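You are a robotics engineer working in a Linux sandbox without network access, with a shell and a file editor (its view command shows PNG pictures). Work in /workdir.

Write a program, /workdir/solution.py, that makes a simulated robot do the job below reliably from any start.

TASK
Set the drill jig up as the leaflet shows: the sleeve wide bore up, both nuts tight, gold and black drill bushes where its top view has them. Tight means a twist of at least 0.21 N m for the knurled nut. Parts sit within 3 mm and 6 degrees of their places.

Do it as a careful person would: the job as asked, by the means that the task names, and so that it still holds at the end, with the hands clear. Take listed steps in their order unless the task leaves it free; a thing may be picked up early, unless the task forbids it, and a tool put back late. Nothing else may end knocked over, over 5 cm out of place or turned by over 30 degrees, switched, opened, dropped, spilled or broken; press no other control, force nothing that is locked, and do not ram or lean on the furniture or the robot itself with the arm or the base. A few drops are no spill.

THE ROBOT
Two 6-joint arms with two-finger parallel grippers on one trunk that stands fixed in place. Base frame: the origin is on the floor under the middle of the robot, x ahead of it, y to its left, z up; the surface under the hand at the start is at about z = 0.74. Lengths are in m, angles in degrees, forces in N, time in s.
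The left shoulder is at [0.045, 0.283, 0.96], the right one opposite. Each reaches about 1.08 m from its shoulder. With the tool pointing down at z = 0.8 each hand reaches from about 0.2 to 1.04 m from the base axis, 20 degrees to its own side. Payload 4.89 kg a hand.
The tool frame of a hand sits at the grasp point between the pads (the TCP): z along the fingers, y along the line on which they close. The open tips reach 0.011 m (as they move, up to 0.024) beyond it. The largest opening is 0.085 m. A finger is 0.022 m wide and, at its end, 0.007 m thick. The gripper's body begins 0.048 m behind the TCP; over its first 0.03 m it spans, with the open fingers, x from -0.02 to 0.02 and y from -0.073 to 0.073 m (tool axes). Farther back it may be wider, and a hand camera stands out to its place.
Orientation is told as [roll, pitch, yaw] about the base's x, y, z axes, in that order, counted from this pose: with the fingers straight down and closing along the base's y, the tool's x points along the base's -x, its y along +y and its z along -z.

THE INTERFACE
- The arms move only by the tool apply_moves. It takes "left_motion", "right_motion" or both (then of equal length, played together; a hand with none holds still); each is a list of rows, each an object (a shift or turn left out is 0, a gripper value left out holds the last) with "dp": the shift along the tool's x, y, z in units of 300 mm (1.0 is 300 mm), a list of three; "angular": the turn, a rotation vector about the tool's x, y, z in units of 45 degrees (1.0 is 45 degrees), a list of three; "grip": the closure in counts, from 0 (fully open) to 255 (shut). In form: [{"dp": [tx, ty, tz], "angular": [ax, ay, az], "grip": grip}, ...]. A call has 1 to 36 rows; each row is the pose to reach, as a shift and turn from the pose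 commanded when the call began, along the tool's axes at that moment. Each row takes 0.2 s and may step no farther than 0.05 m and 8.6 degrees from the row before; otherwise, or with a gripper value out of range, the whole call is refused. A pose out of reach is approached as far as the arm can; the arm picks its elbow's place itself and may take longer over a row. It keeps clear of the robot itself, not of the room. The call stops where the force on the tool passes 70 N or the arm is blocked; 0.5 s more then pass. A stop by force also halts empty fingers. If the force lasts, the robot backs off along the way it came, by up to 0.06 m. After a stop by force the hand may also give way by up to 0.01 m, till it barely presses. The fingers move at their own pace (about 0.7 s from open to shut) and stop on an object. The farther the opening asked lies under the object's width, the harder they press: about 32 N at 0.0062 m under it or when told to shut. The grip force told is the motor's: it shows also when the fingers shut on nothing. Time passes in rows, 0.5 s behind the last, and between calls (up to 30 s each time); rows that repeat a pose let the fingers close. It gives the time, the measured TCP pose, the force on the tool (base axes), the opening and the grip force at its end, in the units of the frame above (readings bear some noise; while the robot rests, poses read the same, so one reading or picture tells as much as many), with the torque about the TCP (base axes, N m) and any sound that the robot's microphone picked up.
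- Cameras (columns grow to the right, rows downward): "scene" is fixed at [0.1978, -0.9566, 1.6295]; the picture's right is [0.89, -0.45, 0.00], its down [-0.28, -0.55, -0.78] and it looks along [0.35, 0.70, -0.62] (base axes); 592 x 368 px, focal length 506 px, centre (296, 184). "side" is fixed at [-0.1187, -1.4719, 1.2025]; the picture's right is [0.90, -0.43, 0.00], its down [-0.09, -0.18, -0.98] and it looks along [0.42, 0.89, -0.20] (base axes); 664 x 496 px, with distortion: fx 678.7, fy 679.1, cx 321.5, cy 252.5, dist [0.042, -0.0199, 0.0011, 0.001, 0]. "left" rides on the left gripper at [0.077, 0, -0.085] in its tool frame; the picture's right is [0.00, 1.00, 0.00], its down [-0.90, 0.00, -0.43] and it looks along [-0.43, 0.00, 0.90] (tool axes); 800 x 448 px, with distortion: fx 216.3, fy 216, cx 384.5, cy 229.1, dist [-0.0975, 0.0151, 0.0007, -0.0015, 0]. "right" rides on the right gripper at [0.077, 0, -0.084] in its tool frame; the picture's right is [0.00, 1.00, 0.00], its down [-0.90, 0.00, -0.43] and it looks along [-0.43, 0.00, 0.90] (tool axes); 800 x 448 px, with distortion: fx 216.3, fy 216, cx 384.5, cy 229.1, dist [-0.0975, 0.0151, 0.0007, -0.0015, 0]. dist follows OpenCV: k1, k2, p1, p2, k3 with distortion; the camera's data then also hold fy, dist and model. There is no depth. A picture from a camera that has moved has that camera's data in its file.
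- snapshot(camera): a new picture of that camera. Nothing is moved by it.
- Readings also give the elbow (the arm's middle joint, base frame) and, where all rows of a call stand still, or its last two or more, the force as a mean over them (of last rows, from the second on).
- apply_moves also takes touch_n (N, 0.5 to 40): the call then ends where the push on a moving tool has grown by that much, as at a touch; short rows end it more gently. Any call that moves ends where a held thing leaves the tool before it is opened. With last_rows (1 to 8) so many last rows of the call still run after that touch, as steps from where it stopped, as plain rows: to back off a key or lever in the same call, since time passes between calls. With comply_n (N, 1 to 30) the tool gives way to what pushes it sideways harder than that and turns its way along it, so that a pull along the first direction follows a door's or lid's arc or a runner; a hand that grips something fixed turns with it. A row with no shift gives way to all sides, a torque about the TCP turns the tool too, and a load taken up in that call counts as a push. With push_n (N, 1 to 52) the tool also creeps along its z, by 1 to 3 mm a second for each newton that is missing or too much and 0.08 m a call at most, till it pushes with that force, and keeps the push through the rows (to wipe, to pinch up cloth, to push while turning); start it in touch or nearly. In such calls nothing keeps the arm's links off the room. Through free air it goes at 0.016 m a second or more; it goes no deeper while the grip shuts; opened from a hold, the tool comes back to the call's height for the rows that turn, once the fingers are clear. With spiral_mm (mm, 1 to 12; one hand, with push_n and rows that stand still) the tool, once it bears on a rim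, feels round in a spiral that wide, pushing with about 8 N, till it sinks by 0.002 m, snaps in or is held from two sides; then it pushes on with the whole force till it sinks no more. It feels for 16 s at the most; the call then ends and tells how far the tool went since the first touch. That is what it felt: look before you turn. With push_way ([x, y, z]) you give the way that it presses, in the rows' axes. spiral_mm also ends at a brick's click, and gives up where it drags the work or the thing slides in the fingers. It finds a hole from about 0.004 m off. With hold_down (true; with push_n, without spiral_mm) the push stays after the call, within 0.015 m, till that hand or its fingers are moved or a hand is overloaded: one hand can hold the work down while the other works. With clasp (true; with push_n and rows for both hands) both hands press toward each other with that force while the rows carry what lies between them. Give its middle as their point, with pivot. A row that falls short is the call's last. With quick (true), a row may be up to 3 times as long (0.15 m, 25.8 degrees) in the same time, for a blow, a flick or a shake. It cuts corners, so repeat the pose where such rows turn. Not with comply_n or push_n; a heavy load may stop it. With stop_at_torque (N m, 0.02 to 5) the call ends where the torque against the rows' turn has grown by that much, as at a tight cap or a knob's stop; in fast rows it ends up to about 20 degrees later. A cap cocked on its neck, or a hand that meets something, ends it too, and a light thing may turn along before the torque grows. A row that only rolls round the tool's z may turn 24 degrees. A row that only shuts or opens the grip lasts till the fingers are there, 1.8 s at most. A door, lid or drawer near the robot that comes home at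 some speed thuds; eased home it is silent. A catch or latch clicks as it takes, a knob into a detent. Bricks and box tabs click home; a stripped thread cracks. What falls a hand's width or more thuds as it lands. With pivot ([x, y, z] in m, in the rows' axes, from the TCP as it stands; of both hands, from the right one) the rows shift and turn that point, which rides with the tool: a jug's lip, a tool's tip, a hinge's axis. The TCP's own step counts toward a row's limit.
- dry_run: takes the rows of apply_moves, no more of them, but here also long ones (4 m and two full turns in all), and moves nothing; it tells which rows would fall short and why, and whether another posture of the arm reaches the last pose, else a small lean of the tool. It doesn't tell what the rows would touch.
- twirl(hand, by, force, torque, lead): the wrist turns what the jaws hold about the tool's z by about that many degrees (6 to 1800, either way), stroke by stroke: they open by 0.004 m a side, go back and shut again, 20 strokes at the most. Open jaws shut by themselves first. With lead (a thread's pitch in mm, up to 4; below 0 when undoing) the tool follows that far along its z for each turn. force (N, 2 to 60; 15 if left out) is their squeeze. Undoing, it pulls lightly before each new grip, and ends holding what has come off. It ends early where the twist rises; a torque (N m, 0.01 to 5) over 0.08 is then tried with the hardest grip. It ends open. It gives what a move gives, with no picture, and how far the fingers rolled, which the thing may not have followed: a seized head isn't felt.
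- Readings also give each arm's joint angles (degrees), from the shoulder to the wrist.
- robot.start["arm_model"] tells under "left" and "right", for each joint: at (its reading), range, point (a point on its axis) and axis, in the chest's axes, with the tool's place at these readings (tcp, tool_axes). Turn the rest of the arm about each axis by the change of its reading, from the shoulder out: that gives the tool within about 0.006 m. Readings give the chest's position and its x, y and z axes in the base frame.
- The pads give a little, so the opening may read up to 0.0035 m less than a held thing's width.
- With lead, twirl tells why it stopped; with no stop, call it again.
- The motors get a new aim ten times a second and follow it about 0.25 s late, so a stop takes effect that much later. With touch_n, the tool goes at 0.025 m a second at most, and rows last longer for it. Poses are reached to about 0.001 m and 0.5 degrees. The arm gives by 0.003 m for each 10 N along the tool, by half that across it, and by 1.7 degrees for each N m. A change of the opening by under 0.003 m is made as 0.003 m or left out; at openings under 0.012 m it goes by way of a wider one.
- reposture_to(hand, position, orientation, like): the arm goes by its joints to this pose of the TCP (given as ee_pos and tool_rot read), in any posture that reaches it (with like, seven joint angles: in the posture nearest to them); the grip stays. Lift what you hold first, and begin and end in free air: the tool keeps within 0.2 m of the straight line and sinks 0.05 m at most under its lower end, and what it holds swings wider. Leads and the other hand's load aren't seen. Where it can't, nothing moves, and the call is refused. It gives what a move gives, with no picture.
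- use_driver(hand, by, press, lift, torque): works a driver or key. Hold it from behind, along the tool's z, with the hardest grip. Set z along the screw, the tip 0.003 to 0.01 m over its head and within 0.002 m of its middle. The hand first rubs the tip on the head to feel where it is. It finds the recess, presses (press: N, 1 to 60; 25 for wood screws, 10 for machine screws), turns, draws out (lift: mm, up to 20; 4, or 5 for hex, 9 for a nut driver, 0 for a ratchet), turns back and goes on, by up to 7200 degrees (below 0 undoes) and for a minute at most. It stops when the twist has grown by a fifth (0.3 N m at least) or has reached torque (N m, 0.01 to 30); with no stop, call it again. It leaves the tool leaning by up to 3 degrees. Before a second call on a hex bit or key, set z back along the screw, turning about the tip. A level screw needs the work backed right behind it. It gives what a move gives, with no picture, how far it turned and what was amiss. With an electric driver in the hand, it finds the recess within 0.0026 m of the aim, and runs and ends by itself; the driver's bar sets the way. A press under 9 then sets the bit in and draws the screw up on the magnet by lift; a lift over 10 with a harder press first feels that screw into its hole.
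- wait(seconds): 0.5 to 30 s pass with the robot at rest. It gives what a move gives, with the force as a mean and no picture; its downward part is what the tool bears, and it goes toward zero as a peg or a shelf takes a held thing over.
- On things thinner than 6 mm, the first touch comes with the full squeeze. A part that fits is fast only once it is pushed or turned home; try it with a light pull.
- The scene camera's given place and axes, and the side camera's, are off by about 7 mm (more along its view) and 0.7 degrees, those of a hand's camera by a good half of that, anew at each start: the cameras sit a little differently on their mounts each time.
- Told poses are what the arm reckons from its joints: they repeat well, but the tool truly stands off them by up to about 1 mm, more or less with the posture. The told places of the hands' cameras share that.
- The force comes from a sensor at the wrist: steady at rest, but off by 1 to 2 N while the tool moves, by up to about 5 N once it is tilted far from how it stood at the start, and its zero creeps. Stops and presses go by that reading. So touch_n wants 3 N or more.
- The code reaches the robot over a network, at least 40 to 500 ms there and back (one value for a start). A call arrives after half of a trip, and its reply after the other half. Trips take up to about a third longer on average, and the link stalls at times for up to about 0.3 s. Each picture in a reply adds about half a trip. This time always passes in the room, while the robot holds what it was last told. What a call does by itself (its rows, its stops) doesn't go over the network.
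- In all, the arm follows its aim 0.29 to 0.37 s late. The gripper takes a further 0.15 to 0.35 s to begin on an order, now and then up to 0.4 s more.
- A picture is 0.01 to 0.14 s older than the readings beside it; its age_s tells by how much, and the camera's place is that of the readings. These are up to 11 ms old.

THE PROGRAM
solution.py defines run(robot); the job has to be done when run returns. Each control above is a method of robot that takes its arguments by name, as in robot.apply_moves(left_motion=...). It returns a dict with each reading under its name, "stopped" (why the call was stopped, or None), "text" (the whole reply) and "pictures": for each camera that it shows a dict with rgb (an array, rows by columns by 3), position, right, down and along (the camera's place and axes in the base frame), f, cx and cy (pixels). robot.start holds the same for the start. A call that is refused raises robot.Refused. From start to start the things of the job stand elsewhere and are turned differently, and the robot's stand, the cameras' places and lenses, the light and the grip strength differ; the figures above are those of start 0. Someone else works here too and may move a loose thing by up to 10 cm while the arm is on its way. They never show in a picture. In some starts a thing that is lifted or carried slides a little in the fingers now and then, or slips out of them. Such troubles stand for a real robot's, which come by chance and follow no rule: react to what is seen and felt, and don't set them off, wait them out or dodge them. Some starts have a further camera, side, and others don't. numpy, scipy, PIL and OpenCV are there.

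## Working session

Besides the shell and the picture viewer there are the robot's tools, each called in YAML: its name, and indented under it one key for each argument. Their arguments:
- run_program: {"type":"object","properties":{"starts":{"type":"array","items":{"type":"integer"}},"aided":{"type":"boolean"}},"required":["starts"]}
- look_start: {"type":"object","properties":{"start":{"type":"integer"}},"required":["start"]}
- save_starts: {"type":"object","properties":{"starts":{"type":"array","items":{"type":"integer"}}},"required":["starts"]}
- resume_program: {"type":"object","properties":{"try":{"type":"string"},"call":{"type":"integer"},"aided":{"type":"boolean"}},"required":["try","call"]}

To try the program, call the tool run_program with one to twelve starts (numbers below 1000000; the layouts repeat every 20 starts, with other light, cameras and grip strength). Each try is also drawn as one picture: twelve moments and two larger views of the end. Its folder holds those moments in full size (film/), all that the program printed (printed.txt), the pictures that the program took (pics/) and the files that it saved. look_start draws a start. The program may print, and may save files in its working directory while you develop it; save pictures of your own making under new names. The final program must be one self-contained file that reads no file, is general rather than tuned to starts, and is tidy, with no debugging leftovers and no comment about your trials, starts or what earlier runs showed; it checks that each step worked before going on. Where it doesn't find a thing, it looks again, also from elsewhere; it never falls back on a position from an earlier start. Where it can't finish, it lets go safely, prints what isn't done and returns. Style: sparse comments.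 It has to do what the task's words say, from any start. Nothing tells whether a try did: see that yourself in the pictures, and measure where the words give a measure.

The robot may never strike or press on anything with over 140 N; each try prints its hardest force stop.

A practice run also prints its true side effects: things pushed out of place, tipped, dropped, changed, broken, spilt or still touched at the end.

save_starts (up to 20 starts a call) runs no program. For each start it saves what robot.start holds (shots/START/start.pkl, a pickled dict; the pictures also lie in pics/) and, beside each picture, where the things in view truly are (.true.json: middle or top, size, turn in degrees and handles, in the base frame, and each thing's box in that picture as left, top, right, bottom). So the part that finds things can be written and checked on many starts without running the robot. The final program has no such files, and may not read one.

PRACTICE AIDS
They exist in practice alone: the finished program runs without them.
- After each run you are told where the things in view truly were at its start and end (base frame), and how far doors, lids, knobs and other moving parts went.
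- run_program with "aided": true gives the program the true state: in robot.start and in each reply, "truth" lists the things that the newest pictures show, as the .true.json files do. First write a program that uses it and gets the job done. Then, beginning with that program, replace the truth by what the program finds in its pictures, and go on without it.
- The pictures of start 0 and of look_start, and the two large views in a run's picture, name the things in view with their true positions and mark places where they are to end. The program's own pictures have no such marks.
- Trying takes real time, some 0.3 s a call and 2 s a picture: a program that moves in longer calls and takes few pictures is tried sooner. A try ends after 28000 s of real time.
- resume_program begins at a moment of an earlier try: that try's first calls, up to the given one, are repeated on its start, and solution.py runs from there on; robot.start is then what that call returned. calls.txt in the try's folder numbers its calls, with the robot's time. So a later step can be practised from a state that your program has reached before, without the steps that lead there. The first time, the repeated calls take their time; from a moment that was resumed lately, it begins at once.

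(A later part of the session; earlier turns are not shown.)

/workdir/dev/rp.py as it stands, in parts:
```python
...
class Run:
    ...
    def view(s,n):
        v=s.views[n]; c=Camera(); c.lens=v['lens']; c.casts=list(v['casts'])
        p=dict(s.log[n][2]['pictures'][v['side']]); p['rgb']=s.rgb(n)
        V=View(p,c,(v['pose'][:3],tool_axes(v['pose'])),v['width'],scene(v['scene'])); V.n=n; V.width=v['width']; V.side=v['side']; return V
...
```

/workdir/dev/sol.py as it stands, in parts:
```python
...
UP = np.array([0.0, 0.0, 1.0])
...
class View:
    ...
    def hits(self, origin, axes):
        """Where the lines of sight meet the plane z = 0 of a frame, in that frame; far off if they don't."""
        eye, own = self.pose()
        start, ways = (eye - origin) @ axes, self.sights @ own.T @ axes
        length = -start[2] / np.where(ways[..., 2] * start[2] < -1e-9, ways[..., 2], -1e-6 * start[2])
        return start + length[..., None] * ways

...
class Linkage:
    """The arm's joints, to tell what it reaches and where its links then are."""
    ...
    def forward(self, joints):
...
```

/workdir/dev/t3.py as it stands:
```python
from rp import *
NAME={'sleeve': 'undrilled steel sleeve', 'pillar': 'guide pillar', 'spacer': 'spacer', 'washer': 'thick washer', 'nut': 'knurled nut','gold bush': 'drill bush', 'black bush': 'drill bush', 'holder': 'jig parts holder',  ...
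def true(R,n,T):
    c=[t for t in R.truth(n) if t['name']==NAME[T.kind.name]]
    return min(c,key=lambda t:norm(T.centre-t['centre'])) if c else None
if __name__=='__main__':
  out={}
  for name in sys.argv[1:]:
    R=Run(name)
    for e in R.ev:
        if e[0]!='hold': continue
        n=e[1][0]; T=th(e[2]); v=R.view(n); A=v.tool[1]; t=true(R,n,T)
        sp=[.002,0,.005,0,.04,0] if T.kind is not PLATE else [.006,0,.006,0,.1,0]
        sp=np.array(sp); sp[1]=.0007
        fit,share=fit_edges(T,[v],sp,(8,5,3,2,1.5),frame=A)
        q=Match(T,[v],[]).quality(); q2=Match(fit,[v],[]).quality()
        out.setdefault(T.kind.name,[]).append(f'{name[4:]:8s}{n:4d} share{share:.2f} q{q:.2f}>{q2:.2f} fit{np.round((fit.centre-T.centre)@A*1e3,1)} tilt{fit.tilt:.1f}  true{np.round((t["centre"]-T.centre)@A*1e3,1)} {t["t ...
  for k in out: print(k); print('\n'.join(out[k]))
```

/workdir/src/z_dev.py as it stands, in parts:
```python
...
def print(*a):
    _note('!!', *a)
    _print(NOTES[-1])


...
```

View /workdir/dev/m.png

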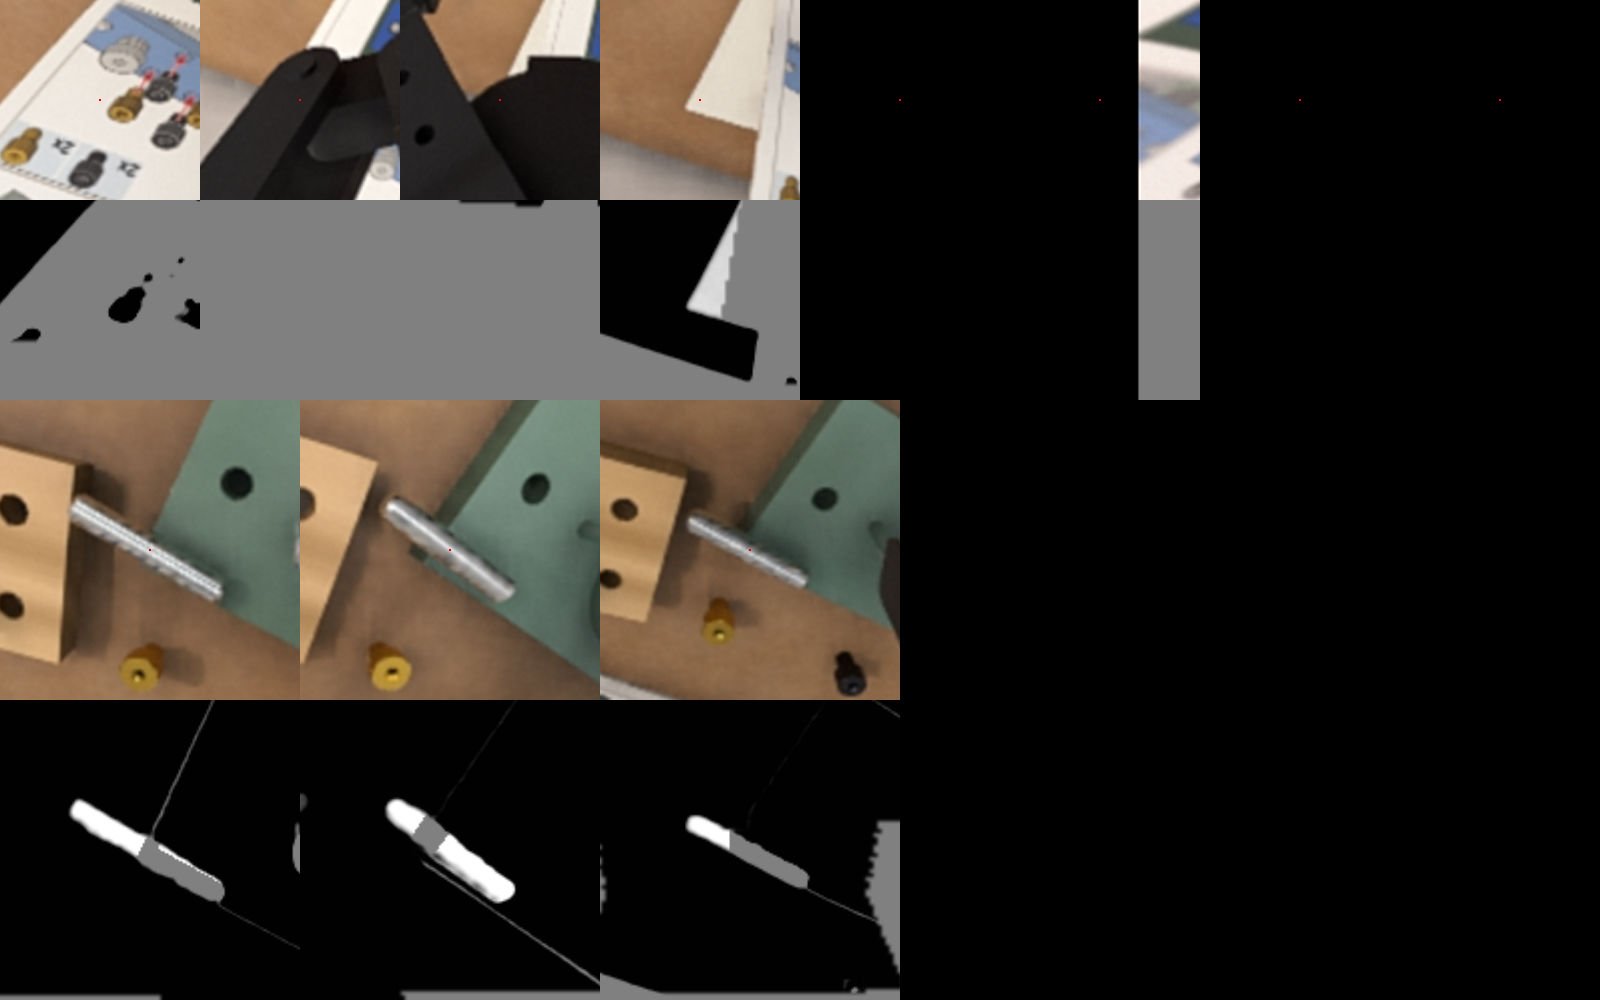

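```bash
cd /workdir/dev; python3 - <<'E'
from t4 import *
R=Run('014_start106')
for n in (186,202):
    v=R.view(n); H=v.hits(0.74*UP,np.eye(3))
    for col in (380,300):
        print(n,col,[(r,round(H[r//2,col//2,0],3),tuple(v.rgb[r,col].astype(int).tolist())) for r in range(266,300,4)] if n==186 else '')
L=R.log; lk=Linkage(L[0][2]['arm_model']['right'],L[0][2])
for i in (192,195,197,199):
    j=np.radians(L[i][2]['right_joint angles']); print(i,lk.forward(j)[0][3:].round(3).tolist())
print(L[197][2]['text'][-700:])
E
python3 - <<'E'
import cv2,numpy as np
a=cv2.imread('/workdir/runs/014_start106/pics/000_scene.png'); 
import glob
f=sorted(glob.glob('/workdir/runs/014_start106/film/*')); print(f[:14])
cv2.imwrite('/workdir/dev/m.png',cv2.resize(a,None,fx=1.6,fy=1.6))
E
```

```text
186 380 [(266, np.float64(0.875), (132, 95, 67)), (270, np.float64(0.881), (130, 95, 67)), (274, np.float64(0.886), (126, 92, 66)), (278, np.float64(0.892), (116, 87, 64)), (282, np.float64(0.898), (96, 88, 81)), (286, np.float64(0.905), (108, 99, 93)), (290, np.float64(0.911), (126, 115, 108)), (294, np.float64(0.917), (137, 126, 118)), (298, np.float64(0.924), (141, 131, 122))]
186 300 [(266, np.float64(0.876), (94, 85, 82)), (270, np.float64(0.882), (63, 56, 51)), (274, np.float64(0.888), (35, 30, 25)), (278, np.float64(0.894), (38, 35, 32)), (282, np.float64(0.9), (39, 34, 33)), (286, np.float64(0.906), (40, 36, 32)), (290, np.float64(0.913), (39, 36, 33)), (294, np.float64(0.919), (40, 36, 34)), (298, np.float64(0.926), (40, 37, 34))]
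202 380 
202 300 
192 [[0.381, -0.49, 1.23], [0.709, -0.569, 1.031], [0.739, -0.445, 1.031], [0.803, -0.391, 0.917]]
195 [[0.375, -0.503, 1.233], [0.717, -0.601, 1.066], [0.752, -0.479, 1.066], [0.813, -0.428, 0.95]]
197 [[0.377, -0.466, 1.239], [0.744, -0.529, 1.118], [0.766, -0.403, 1.118], [0.814, -0.363, 0.991]]
199 [[0.369, -0.467, 1.248], [0.734, -0.532, 1.121], [0.756, -0.407, 1.121], [0.802, -0.367, 0.993]]
.9, -19.1, 0.0, 74.7, 55.4, 89.8, -8.7]
left_elbow: [-0.0759, 0.3919, 1.3621]
right_ee_pos: [0.7621, -0.2859, 0.8832]
right_tool_rot: [0.3, 41.0, -56.0]
right_force: [2.0, 0.0, -2.1]
right_torque: [0.17, 0.31, 0.2]
right_width: 0.0852
right_grasp_force: 0.1
right_joint angles: [-9.6, 48.9, 0.0, 59.2, 77.4, 61.5, 38.4]
right_elbow: [0.3771, -0.4671, 1.2389]
right joints allow a turn about the tool's z of: [130.0, -210.0]
the right wrist leant on something, up to 51 N
chest position: [0.0, -0.0, 0.96]
chest axes: [[1.0, 0.0001, 0.0001], [-0.0001, 1.0, 0.0001], [-0.0001, -0.0001, 1.0]]
stops so far: 1
stopped in row 5 (right hand): the arm was blocked; the commanded pose is now the measured one
['/workdir/runs/014_start106/film/00_0s.png', '/workdir/runs/014_start106/film/01_62s.png', '/workdir/runs/014_start106/film/02_109s.png', '/workdir/runs/014_start106/film/03_205s.png', '/workdir/runs/014_start106/film/04_292s.png', '/workdir/runs/014_start106/film/05_474s.png', '/workdir/runs/014_start106/film/06_692s.png', '/workdir/runs/014_start106/film/07_1003s.png', '/workdir/runs/014_start106/film/08_1190s.png', '/workdir/runs/014_start106/film/09_1557s.png', '/workdir/runs/014_start106/film/10_1883s.png', '/workdir/runs/014_start106/film/11_2216s.png']
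```

View /workdir/dev/m.png

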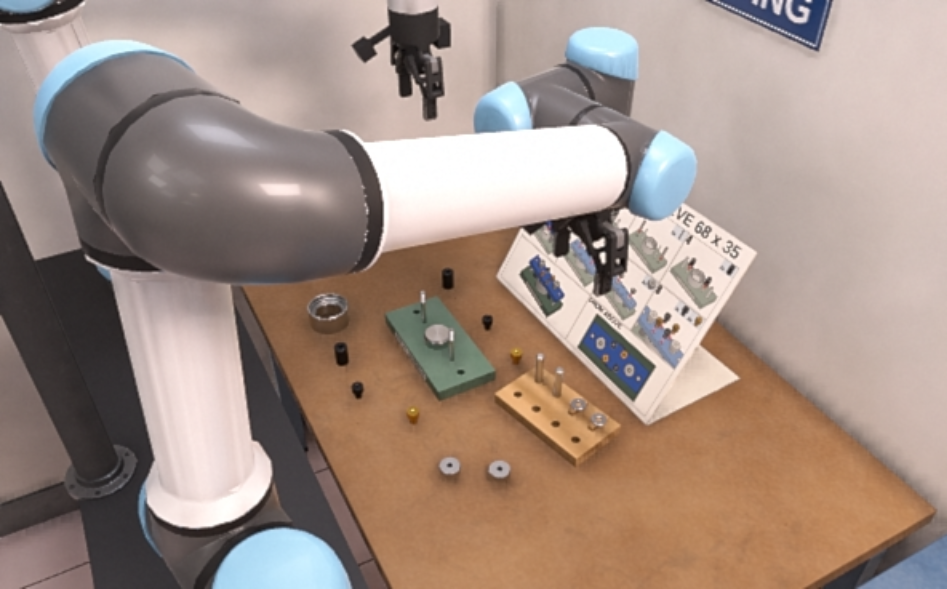

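```bash
cd /workdir; wc -l src/*.py; cat dev/mk.sh; cat src/a_shapes.py src/b_vision.py
```

```text
  221 src/a_shapes.py
  291 src/b_vision.py
  342 src/c_scene.py
  254 src/d_arm.py
  189 src/e_plan.py
  414 src/f_job.py
  165 src/z_dev.py
 1876 total
#!/bin/sh
# no argument: dev/sol.py only; "dev": also solution.py with the harness; "final": solution.py clean
cd /workdir/src && cat [a-y]_*.py > /workdir/dev/sol.py
[ "$1" = dev ] && cat /workdir/dev/sol.py z_dev.py $2 > /workdir/solution.py
[ "$1" = final ] && cp /workdir/dev/sol.py /workdir/solution.py
exit 0
"""Sets the drill jig up as its leaflet shows, guided by the two hand cameras and by touch."""
from collections import namedtuple
from contextlib import suppress
from functools import cache, cached_property, partial
from itertools import islice, product

import cv2
import numpy as np
from scipy.ndimage import gaussian_filter1d, maximum_filter
from scipy.optimize import least_squares
from scipy.spatial.transform import Rotation

MM = 0.001
UP = np.array([0.0, 0.0, 1.0])
UPRIGHT, LYING, INVERTED = np.eye(3), np.array([[0.0, 0, 1], [0, 1, 0], [-1, 0, 0]]), np.diag([-1.0, 1, -1])
norm = np.linalg.norm


class Trouble(Exception):
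    """A step that did not work and may be tried again."""


class Unfinished(Exception):
    """The job can't be taken any further."""


def turn(vector):
    return cv2.Rodrigues(np.asarray(vector, float))[0]


def unit(v):
    return v / np.maximum(norm(v, axis=-1, keepdims=True), 1e-12)


def ramp(x, low, high):
    return np.clip((x - low) / (high - low), 0, 1)


def grid(xs, ys, z):
    x, y = np.meshgrid(xs, ys, indexing='ij')
    return np.stack([x, y, np.zeros_like(x) + z], -1)


def compass(count):
    angle = np.arange(count) * 2 * np.pi / count
    return np.stack([np.cos(angle), np.sin(angle), 0 * angle], 1)


# ---------------------------------------------------------------- shapes

class Solid:
    """A box, or a round bar or tube along z. Sizes are given in mm."""

    def __init__(self, width, bottom, top, bore=0, at=(0, 0)):
        self.round = np.isscalar(width)
        self.half = np.r_[np.broadcast_to(width, 2), top - bottom] * MM / 2
        self.centre = np.r_[at, (bottom + top) / 2] * MM
        self.bore = bore * MM / 2

    def distance(self, points):
        x, y, z = np.moveaxis(np.abs(points - self.centre), -1, 0)
        if self.round:
            radius = np.hypot(x, y)
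            x, y = radius - self.half[0], (self.bore - radius if self.bore else radius - 1)
        else:
            x, y = x - self.half[0], y - self.half[1]
        z = z - self.half[2]
        outside = np.sqrt(np.maximum(x, 0) ** 2 + np.maximum(y, 0) ** 2 + np.maximum(z, 0) ** 2)
        return outside + np.minimum(np.maximum(np.maximum(x, y), z), 0)

    def skin(self, step):
        """Points on the faces of the box round this solid."""
        axes = [np.linspace(-1, 1, int(np.ceil(2 * h / step)) + 1) for h in self.half]
        points = np.stack(np.meshgrid(*axes), -1).reshape(-1, 3)
        return self.centre + self.half * points[np.abs(points).max(1) == 1]

    def walls(self):
        """Convex point sets that cover the sides."""
        if self.round:
            return [self.centre + self.half * np.vstack([compass(20) + UP, compass(20) - UP])]
        corners = np.array(list(product((-1, 1), repeat=3)))
        return [self.centre + self.half * corners[corners[:, i] == s] for i in (0, 1) for s in (-1, 1)]


class Kind:
    """A sort of thing. Its first solid is the one that is gripped; its origin is at half its height.

    circles, under: the round edges that face up and down, as x, y, z and diameter. tips: where the fingers end.
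    tilts: those at which it can rest on a level top."""

    def __init__(self, name, material, height, solids, circles=(), under=(), tips=None, tilts=(0,)):
        self.name, self.material, self.solids, self.tilts = name, material, solids, tilts
        self.two_way = 180 not in tilts
        self.half = height * MM / 2
        for solid in solids:
            solid.centre[2] -= self.half
        self.body = solids[0]
        self.width = 2 * self.body.half[1]
        self.reach = max(norm(np.abs(s.centre) + s.half) for s in solids)
        self.circles = [(np.array([x, y, z]) * MM - self.half * UP, d * MM / 2, face)
                        for face, edges in ((1, circles), (-1, under)) for x, y, z, d in edges]
        self.tips = None if tips is None else tips * MM - self.half

    def distance(self, points):
        return np.min([solid.distance(points) for solid in self.solids], 0)

    @cached_property
    def surface(self):
        """Evenly spread points, their normals and the area that each stands for."""
        step = MM if self.body.round else 2 * MM
        box = np.r_[self.body.half[:2], self.half]
        points = np.stack(np.meshgrid(*[np.arange(step / 2 - h, h, step) for h in box]), -1).reshape(-1, 3)
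        depth = self.distance(points)
        points = points[(depth <= 0) & (depth > -step)]
        count = min(len(points), 900)
        area = len(points) * (step / MM) ** 2 / count
        points = points[np.random.default_rng(0).permutation(len(points))[:count]]
        normals = unit(np.stack([self.distance(points + e) - self.distance(points - e) for e in np.eye(3) * 1e-4], 1))
        return points - self.distance(points)[:, None] * normals, normals, area

    @cached_property
    def outline(self):
        """Points on the edges, their normals, whether they face up or down, and the number of their edge."""
        edges = []
        for centre, radius, face in self.circles:
            ways = compass(int(np.clip(radius / MM * 3, 14, 48)))
            edges += [(centre + radius * way, way, face, len(edges)) for way in ways]
        if not self.body.round:
            edges += [(self.body.centre + self.body.half * (way + UP + along * np.cross(UP, way)), way, 1, len(edges))
                      for way in compass(4) for along in np.linspace(-0.92, 0.92, 20)]
        points, normals, faces, numbers = map(np.array, zip(*edges))
        return points, normals, faces, np.unique(numbers, return_inverse=True)[1]

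    def rests(self, leaning=False):
        """The ways it can rest, or also lean, on a level top: for each tilt its axes and the height of its origin."""
        for tilt in sorted({*self.tilts, *(20, 35, 51, 74, 110, 130, 150) * leaning}):
            if tilt <= 90 or not self.two_way:
                sin, cos = np.sin(np.radians(tilt)), np.cos(np.radians(tilt))
                height = max(s.half[0] * sin + s.half[2] * abs(cos) - s.centre[2] * cos for s in self.solids)
                count = 1 if tilt in (0, 180) else 8 if tilt == 90 and self.two_way else 16
                yield [turn(way * np.radians(tilt)) for way in compass(16)[:count]], height


STUD, PILLAR_HOLE, BUSH_HOLE, BASE_TOP, STUD_TOP, BOSS_TOP = 52, 83, 19, 24, 89, 41
SIGNS = (-1, 1)
BASE = Kind('base', 'green', BASE_TOP,
            [Solid((210, 100), 0, BASE_TOP), Solid(46, BASE_TOP, BOSS_TOP)]
            + [Solid(8, BASE_TOP, STUD_TOP, at=(s * STUD, 0)) for s in SIGNS],
            [(s * PILLAR_HOLE, 0, BASE_TOP, 12.4) for s in SIGNS] + [(s * STUD, 0, STUD_TOP, 6.2) for s in SIGNS])
HOLDER = Kind('holder', 'wood', 20,
              [Solid((170, 95), 0, 20)] + [Solid((6, 30), 20, 28, at=(u, 23.5)) for u in (22, 62)],
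              [(u, -22.5, 20, 13.4) for u in (-60, -20, 20, 60)])
PLATE = Kind('plate', 'blue', 14, [Solid((198, 58), 0, 14)],
             [(s * PILLAR_HOLE, 0, 14, 12.5) for s in SIGNS] + [(s * STUD, 0, 14, 9.6) for s in SIGNS]
             + [(s * BUSH_HOLE, t * BUSH_HOLE, 14, 12.2) for s in SIGNS for t in SIGNS], tips=3)
SLEEVE = Kind('sleeve', 'steel', 35, [Solid(68, 0, 35, 60), Solid(68, 0, 20, 46.6)],
              [(0, 0, 35, 67), (0, 0, 20, 46.6)], [(0, 0, 0, 67), (0, 0, 0, 46.6)], tips=10, tilts=(0, 90, 180))
PILLAR = Kind('pillar', 'steel', 68, [Solid(12, 0, 68)], [(0, 0, 68, 9.2)], tips=46, tilts=(0, 90))
SPACER = Kind('spacer', 'black', 35, [Solid(22, 0, 35, 10)], [(0, 0, 35, 21.5), (0, 0, 35, 10)], tips=15, tilts=(0, 90))
WASHER = Kind('washer', 'steel', 4, [Solid(23, 0, 4, 9)], [(0, 0, 4, 22.5), (0, 0, 4, 9)], tips=-1.5)
NUT = Kind('nut', 'steel', 19, [Solid(30, 8, 19, 8), Solid(17, 0, 12, 8)], [(0, 0, 19, 29), (0, 0, 19, 8)],
           [(0, 0, 8, 29), (0, 0, 0, 8)], tips=7, tilts=(0, 51, 90, 180))
GOLD_BUSH, BLACK_BUSH = (
    Kind(colour + ' bush', colour, 26, [Solid(19, 14, 26, 6), Solid(12, 0, 20, 6)], [(0, 0, 26, 18), (0, 0, 26, 6)],
         [(0, 0, 14, 18), (0, 0, 0, 6)], tips=15.5, tilts=(0, 74, 90, 180)) for colour in ('gold', 'black'))
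LEAFLET = Kind('leaflet', 'paper', 4, [Solid((300, 420), 0, 4, at=(150, 0))])
LEAFLET_LEAN = np.radians(62)


class Thing:
    def __init__(self, kind, centre, axes):
        self.kind, self.centre, self.axes = kind, np.array(centre, float), np.array(axes, float)
        self.lost, self.dropped, self.quality = False, False, 0.0

    def world(self, points):
        return points @ self.axes.T + self.centre

    def local(self, points):
        return (points - self.centre) @ self.axes

    def distance(self, points):
        return self.kind.distance(self.local(points))

    def moved(self, change):
        return Thing(self.kind, self.centre + change[:3], turn(change[3:]) @ self.axes)

    def adopt(self, other):
        self.centre, self.axes, self.quality = other.centre.copy(), other.axes, other.quality
        self.lost = self.dropped = False
        if self.kind.two_way and self.axes[2, 2] < 0:
            self.axes = self.axes * [1, -1, -1]

    def near(self, other, margin=0.0):
        return norm(self.centre - other.centre) < self.kind.reach + other.kind.reach + margin

    @property
    def tilt(self):
        return np.degrees(np.arccos(np.clip(self.axes[2, 2], -1, 1)))

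    @property
    def leans(self):
        return 5 < self.tilt % 90 < 85

    @property
    def span(self):
        """Its width along y, which for a thing in the tool's axes is the width between the fingers."""
        return 2 * self.kind.half if abs(self.axes[1, 2]) > 0.9 else self.kind.width

    @property
    def skin(self):
        return self.world(self.kind.surface[0])

    @property
    def walls(self):
        return [self.world(wall) for solid in self.kind.solids for wall in solid.walls()]


def unseen(kind):
    thing = Thing(kind, [np.nan] * 3, np.eye(3))
    thing.lost = True
    return thing

# ---------------------------------------------------------------- pictures

LENS_SPREAD = np.array([0.004] * 3 + [0.008] * 3 + [0.012, 1.5, 1.5, 0.003])


def tip_reach(width):
    """How far the fingertips stand beyond the TCP at this opening."""
    return np.sqrt(0.0575 ** 2 - (width / 2 - 0.0055) ** 2) - 0.033


class Camera:
    """What is learnt about a hand's camera."""

    def __init__(self):
        self.lens = np.zeros(10)  # corrections to its place, turn, focal length, centre and k1
        self.casts = []  # the table's colour in each of its pictures


class View:
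    def __init__(self, picture, camera, tool, width, table):
        self.rgb = np.asarray(picture['rgb'], np.float32)
        self.camera, self.lens, self.tool = camera, camera.lens, tool
        self.mount = np.array(picture['position'], float)
        u, _, vt = np.linalg.svd(np.stack([picture['right'], picture['down'], picture['along']], 1))
        self.mount_axes = u @ vt
        self.focal = np.array([picture['f'], picture.get('fy', picture['f'])])
        self.middle = np.array([picture['cx'], picture['cy']]) - 0.5
        self.dist = np.array(picture.get('dist', [0] * 5), float)
        self.clear = self.mask(self.past_fingers(width))
        self.maps = self.materials(table)

    def pose(self, lens=None):
        lens = self.lens if lens is None else lens
        return self.mount + self.mount_axes @ lens[:3], self.mount_axes @ turn(lens[3:6])

    def project(self, points, lens=None):
        lens = self.lens if lens is None else lens
        eye, axes = self.pose(lens)
        x, y, z = np.moveaxis((points - eye) @ axes, -1, 0)
        z = np.maximum(z, np.hypot(x, y) / 3 + 1e-9)
        x, y = x / z, y / z
        k1, k2, p1, p2, k3 = self.dist
        r2 = x * x + y * y
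        k = 1 + r2 * (k1 + lens[9] + r2 * (k2 + r2 * k3))
        bent = np.stack([x * k + 2 * p1 * x * y + p2 * (r2 + 2 * x * x),
                         y * k + 2 * p2 * x * y + p1 * (r2 + 2 * y * y)], -1)
        return bent * (self.focal * (1 + lens[6])) + (self.middle + lens[7:9])

    @staticmethod
    def pixels(image, places):
        flat = places.reshape(-1, places.shape[-2], 2).astype(np.float32)
        values = cv2.remap(image, flat, None, cv2.INTER_LINEAR)
        return values.reshape(places.shape[:-1] + image.shape[2:])

    def sample(self, image, points):
        return self.pixels(image, self.project(points))

    @cached_property
    def sights(self):
        """The lines of sight of every other pixel, in the camera's axes."""
        rows, columns = self.rgb.shape[:2]
        places = grid(np.arange(0.5, rows, 2), np.arange(0.5, columns, 2), 0)[..., 1::-1]
        matrix = np.eye(3)
        matrix[:2] = np.c_[np.diag(self.focal * (1 + self.lens[6])), self.middle + self.lens[7:9]]
        flat = cv2.undistortPoints(places.reshape(-1, 1, 2).copy(), matrix, self.dist).reshape(places.shape)
        return np.dstack([flat, np.ones(flat.shape[:2])])

    def hits(self, origin, axes):
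        """Where the lines of sight meet the plane z = 0 of a frame, in that frame; far off if they don't."""
        eye, own = self.pose()
        start, ways = (eye - origin) @ axes, self.sights @ own.T @ axes
        length = -start[2] / np.where(ways[..., 2] * start[2] < -1e-9, ways[..., 2], -1e-6 * start[2])
        return start + length[..., None] * ways

    def mask(self, coarse):
        return cv2.resize(coarse.astype(np.float32), self.rgb.shape[1::-1])

    def cover(self, shapes):
        """The pixels of these convex point sets."""
        cover = np.zeros(self.clear.shape, np.uint8)
        for points in shapes:
            cv2.fillConvexPoly(cover, cv2.convexHull(np.round(self.project(points)).astype(np.int32)), 1)
        return cv2.dilate(cover, np.ones((3, 3))) > 0

    def past_fingers(self, width):
        tcp, axes = self.tool
        free = norm(self.sights[..., :2], axis=-1) < 1.6
        for face in np.linspace(-0.012, 0.012, 7):
            y, z, _ = np.moveaxis(self.hits(tcp + face * axes[:, 0], np.roll(axes, -1, 1)), -1, 0)
            free &= (z > tip_reach(width) + 0.004) | ((np.abs(y) < width / 2 - 0.003) & (z > -0.04))
        return free

    def materials(self, table):
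        """For each material a map from -1 to 1, by colour against the bare table in the same picture."""
        smooth = cv2.GaussianBlur(self.rgb, (0, 0), 0.7)
        bare = table.bare()
        seen = self.sample(self.clear, bare) > 0.99
        white = np.median(self.sample(smooth, bare)[seen], 0) if seen.sum() > 20 else np.median(smooth, (0, 1))
        white = np.log(white + 8)
        self.camera.casts.append(white - white[1])
        red, light, blue = np.moveaxis(np.log(smooth + 8) - white[1] - np.mean(self.camera.casts, 0), -1, 0)
        u, v = red - light, blue - light
        cool, tint = 0.81 * v - 0.58 * u, 0.81 * u + 0.58 * v
        grey = ramp(cool, 0.09, 0.29) * ramp(tint, -0.15, -0.07) * ramp(v, 0.65, 0.5)
        plain = ramp(np.hypot(u, v), 0.25, 0.13)
        gold = ramp(-v - 0.6 * u, 0.15, 0.38) * ramp(v, 0, -0.15)
        glare = ramp(smooth[..., 0], 215, 240) * (1 - plain) * cv2.dilate(gold, np.ones((19, 19)))
        maps = {'green': ramp(tint, -0.05, -0.15) * ramp(u, -0.15, -0.3) * ramp(v, 0.5, 0.35),
                'blue': ramp(v - u, 0.75, 1.15),
                'gold': np.maximum(gold, 0.9 * glare),
                'steel': grey * ramp(light, -1.1, -0.5),
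                'black': np.maximum(ramp(light, -0.55, -1.1) * ramp(v, 0.7, 0.5), grey * ramp(light, 0.5, -0.4)),
                'paper': ramp(cool, 0.09, 0.25) * ramp(light, -0.3, 0),
                'table': plain * ramp(light, -1.1, -0.7)}
        for name in ('gold', 'black'):
            # Blur eats into the outlines of these two.
            maps[name] = cv2.dilate(maps[name], cv2.getStructuringElement(cv2.MORPH_CROSS, (3, 3)))
        maps = {name: 2 * value - 1 for name, value in maps.items()}
        maps['wood'] = np.clip(light, -1, 0.8) * plain - 0.4 * (1 - plain)
        return {name: (value * self.clear).astype(np.float32) for name, value in maps.items()}

    def in_sight(self, points, things):
        """Which of the points no thing hides from the camera."""
        ways = unit(self.pose()[0] - points)
        free = np.ones(len(points), bool)
        for thing in things:
            start = norm(points - thing.centre, axis=1).max() + thing.kind.reach
            steps = np.arange(0.002, min(start, 0.12), 0.003)[:, None, None]
            free &= thing.distance(points + steps * ways).min(0) > -0.0003
        return free

    def edges(self, points, normals, face, reach):
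        """The strongest change of colour within reach (pixels) of each edge point, along its normal."""
        places = self.project(points)
        along = unit(self.project(points + 1e-4 * np.cross(face, normals)) - places)
        across = along[:, ::-1] * [1, -1]
        offsets = np.arange(-reach - 3, reach + 3.01, 0.25)
        line = places[:, None] + offsets[:, None] * across[:, None]
        profile = np.mean([self.pixels(self.rgb, line + s * along[:, None]) for s in (-1, 0, 1)], 0)
        slope = 4 * norm(gaussian_filter1d(profile, 3.0, axis=1, order=1), axis=2)
        best, rows = slope[:, 12:-12].argmax(1) + 12, np.arange(len(points))
        before, peak, after = (slope[rows, best + i] for i in (-1, 0, 1))
        offset = offsets[best] + 0.125 * np.clip((before - after) / np.minimum(before - 2 * peak + after, -1e-6), -2, 2)
        good = (peak > 4) & (peak >= before) & (peak >= after) & (self.pixels(self.clear, line).min(1) > 0.5)
        return places + offset[:, None] * across, across, good


def fit_edges(thing, views, spread, reaches, others=(), frame=np.eye(3), calibrate=False):
    """Moves a thing's outline onto the edges in the views. Returns it with the share of edges that agree.

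    spread: how far it may shift along and turn about the frame's axes. calibrate: also fits the views' lens."""
    points, normals, faces, number = thing.kind.outline
    lens, count = views[0].lens, number.max() + 1
    scale = np.r_[spread, np.full(count, 0.3 * MM), LENS_SPREAD * calibrate]
    free = scale > 0
    start = np.r_[np.zeros(6 + count), lens]

    def unpack(x):
        full = start.copy()
        full[free] = x * scale[free]
        placed = thing.moved(np.r_[frame @ full[:3], frame @ full[3:6]])
        return placed, placed.world(points + full[6 + number, None] * normals), full[-len(lens):]

    def gaps(x):
        _, edge, trial = unpack(x)
        return np.concatenate([np.sum((view.project(edge[good], trial if calibrate else None) - places) * across, 1)
                               for view, places, across, good in found])

    def misfit(x, soft):
        gap = gaps(x)
        return np.r_[np.sign(gap) * soft * np.sqrt(np.log1p((gap / soft) ** 2)), 1.2 * x]

    x = start[free] / scale[free]
    for reach in reaches:
        placed, edge, _ = unpack(x)
        found, expected, outward = [], 0, np.outer(faces, placed.axes[:, 2])
        for view in views:
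            places, across, good = view.edges(edge, normals @ placed.axes.T, placed.axes[:, 2], reach)
            shown = view.in_sight(edge + MM * outward, [placed, *others]) & (view.sample(view.clear, edge) > 0.99)
            shown &= np.sum(unit(view.pose()[0] - edge) * outward, 1) > 0.1
            found.append((view, places[good & shown], across[good & shown], good & shown))
            expected += shown.sum()
        x = least_squares(misfit, x, args=[max(0.4, reach / 4)], max_nfev=12).x
        if calibrate:
            lens[:] = unpack(x)[2]
    return unpack(x)[0], np.sum(np.abs(gaps(x)) < 0.8) / max(expected, 8)


def top_down(views, images, points):
    """The views' mean of their images at these points, and how many views see each."""
    total = count = 0
    for view, image in zip(views, images):
        places = view.project(points)
        total, count = total + view.pixels(image, places), count + view.pixels(view.clear, places)
    return total / np.maximum(count, 1).reshape(count.shape + (1,) * (total.ndim - count.ndim)), count


def find_slab(kind, views, images, low, high, level):
    """Where the top of a flat, oblong thing best fits the views, and how well."""
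    step = 2.5 * MM
    points = grid(*[np.arange(a - 0.11, b + 0.11, step) for a, b in zip(low, high)], level + 2 * kind.half)
    image, _ = top_down(views, images, points)
    cells = grid(*[np.arange(-52, 53) * step] * 2, 0)
    best = (-np.inf, None)
    for yaw in np.radians(np.arange(0, 360 if kind is HOLDER else 180, 4)):
        axes = turn(yaw * UP)
        local = cells @ axes
        rim = (np.abs(local) - kind.body.half)[..., :2].max(-1)
        inside, band = rim < 0, (rim > 0) & (rim < 0.012)
        kernel = inside / inside.sum() - band / band.sum()
        if kind is HOLDER:
            holes = np.any([norm((local - c)[..., :2], axis=-1) < 0.8 * r for c, r, _ in kind.circles], 0)
            kernel += inside / inside.sum() - holes / holes.sum()
        score = cv2.filter2D(image, -1, kernel, borderType=cv2.BORDER_CONSTANT)[44:-44, 44:-44]
        at = np.unravel_index(score.argmax(), score.shape)
        if score[at] > best[0]:
            best = (score[at], Thing(kind, points[44:, 44:][at] - kind.half * UP, axes))
    return best[1], best[0]


class Match:
    """How much of its material the views show where a thing is supposed to be."""

    def __init__(self, thing, views, others):
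        self.thing, self.views, self.others = thing, views, others
        points, normals, area = thing.kind.surface
        places, normals = thing.world(points), normals @ thing.axes.T
        near = [thing] + [other for other in others if other.near(thing, 0.04)]
        on_jig = any(other.kind in (BASE, PLATE) and other.distance(thing.centre) < thing.kind.half + 0.004
                     for other in near[1:])
        self.samples, self.mirrors, self.area, self.looks = [], [], 1e-6, 0.0
        for view in views:
            ways = unit(view.pose()[0] - places)
            facing = np.sum(normals * ways, 1)
            whole = weight = area * np.maximum(facing, 0) * ways[:, 2] ** 2
            if thing.kind.material == 'steel' or on_jig:
                # Metal takes on the colour of what it mirrors below it.
                weight = whole * ramp(2 * facing * normals[:, 2] - ways[:, 2], -0.1, 0.3)
            seen = (whole > 0) & (view.sample(view.clear, places) > 0.5)
            if seen.any():
                seen[seen] = view.in_sight(places[seen] + 0.5 * MM * normals[seen], near)
            if (use := seen & (weight > 0)).any():
                self.samples.append((view, points[use], weight[use]))
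                self.area += weight[use].sum()
                self.looks += weight[use].sum() / weight.sum()
            if (use := seen & (weight < whole)).any():
                self.mirrors.append((view, places[use], (whole - weight)[use]))

    def evidence(self, things, maps=None):
        total = np.zeros(len(things))
        for view, points, weight in self.samples:
            image = (view.maps if maps is None else maps[view])[self.thing.kind.material]
            total += view.sample(image, np.stack([thing.world(points) for thing in things])) @ weight
        return total

    def explained(self, maps):
        """The evidence, with that of the mirroring faces, which may or may not show the material."""
        mirrored = sum(np.maximum(view.sample(maps[view][self.thing.kind.material], places), -0.2) @ weight
                       for view, places, weight in self.mirrors)
        return self.evidence([self.thing], maps)[0] + max(mirrored, 0)

    def quality(self, maps=None):
        """From -1 to 1. What the maps put down to other things counts neither for nor against, up to a half."""
        own, whole = self.evidence([self.thing], maps)[0], self.evidence([self.thing])[0]
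        return own / max(self.area - (whole - own), self.area / 2)

    def climb(self, moves, maps=None, floor=None):
        """The best fit that these moves, and fractions of them, lead to."""
        thing, size = self.thing, 1.0
        for _ in range(40):
            trials = [thing] + [thing.moved(sign * size * move) for move in moves for sign in SIGNS]
            for trial in trials[1:] if floor else ():
                trial.centre[2] += max(0, floor - trial.skin[:, 2].min())
            best = self.evidence(trials, maps).argmax()
            thing, size = trials[best], size if best else size / 2
            if size < 0.1:
                break
        return Match(thing, self.views, self.others)


def moves_of(thing, free):
    """Small changes of pose: those on a level top, or all."""
    angle = min(0.2, 0.005 / thing.kind.reach)
    shifts = np.eye(6)[:3 if free else 2] * 0.003
    if free:
        axes = thing.axes.T[:2 if thing.kind.body.round else 3]
    else:
        axes = [] if thing.kind.body.round and abs(thing.axes[2, 2]) > 0.9 else [UP]
    return [*shifts, *(np.r_[0, 0, 0, angle * axis] for axis in axes)]
```

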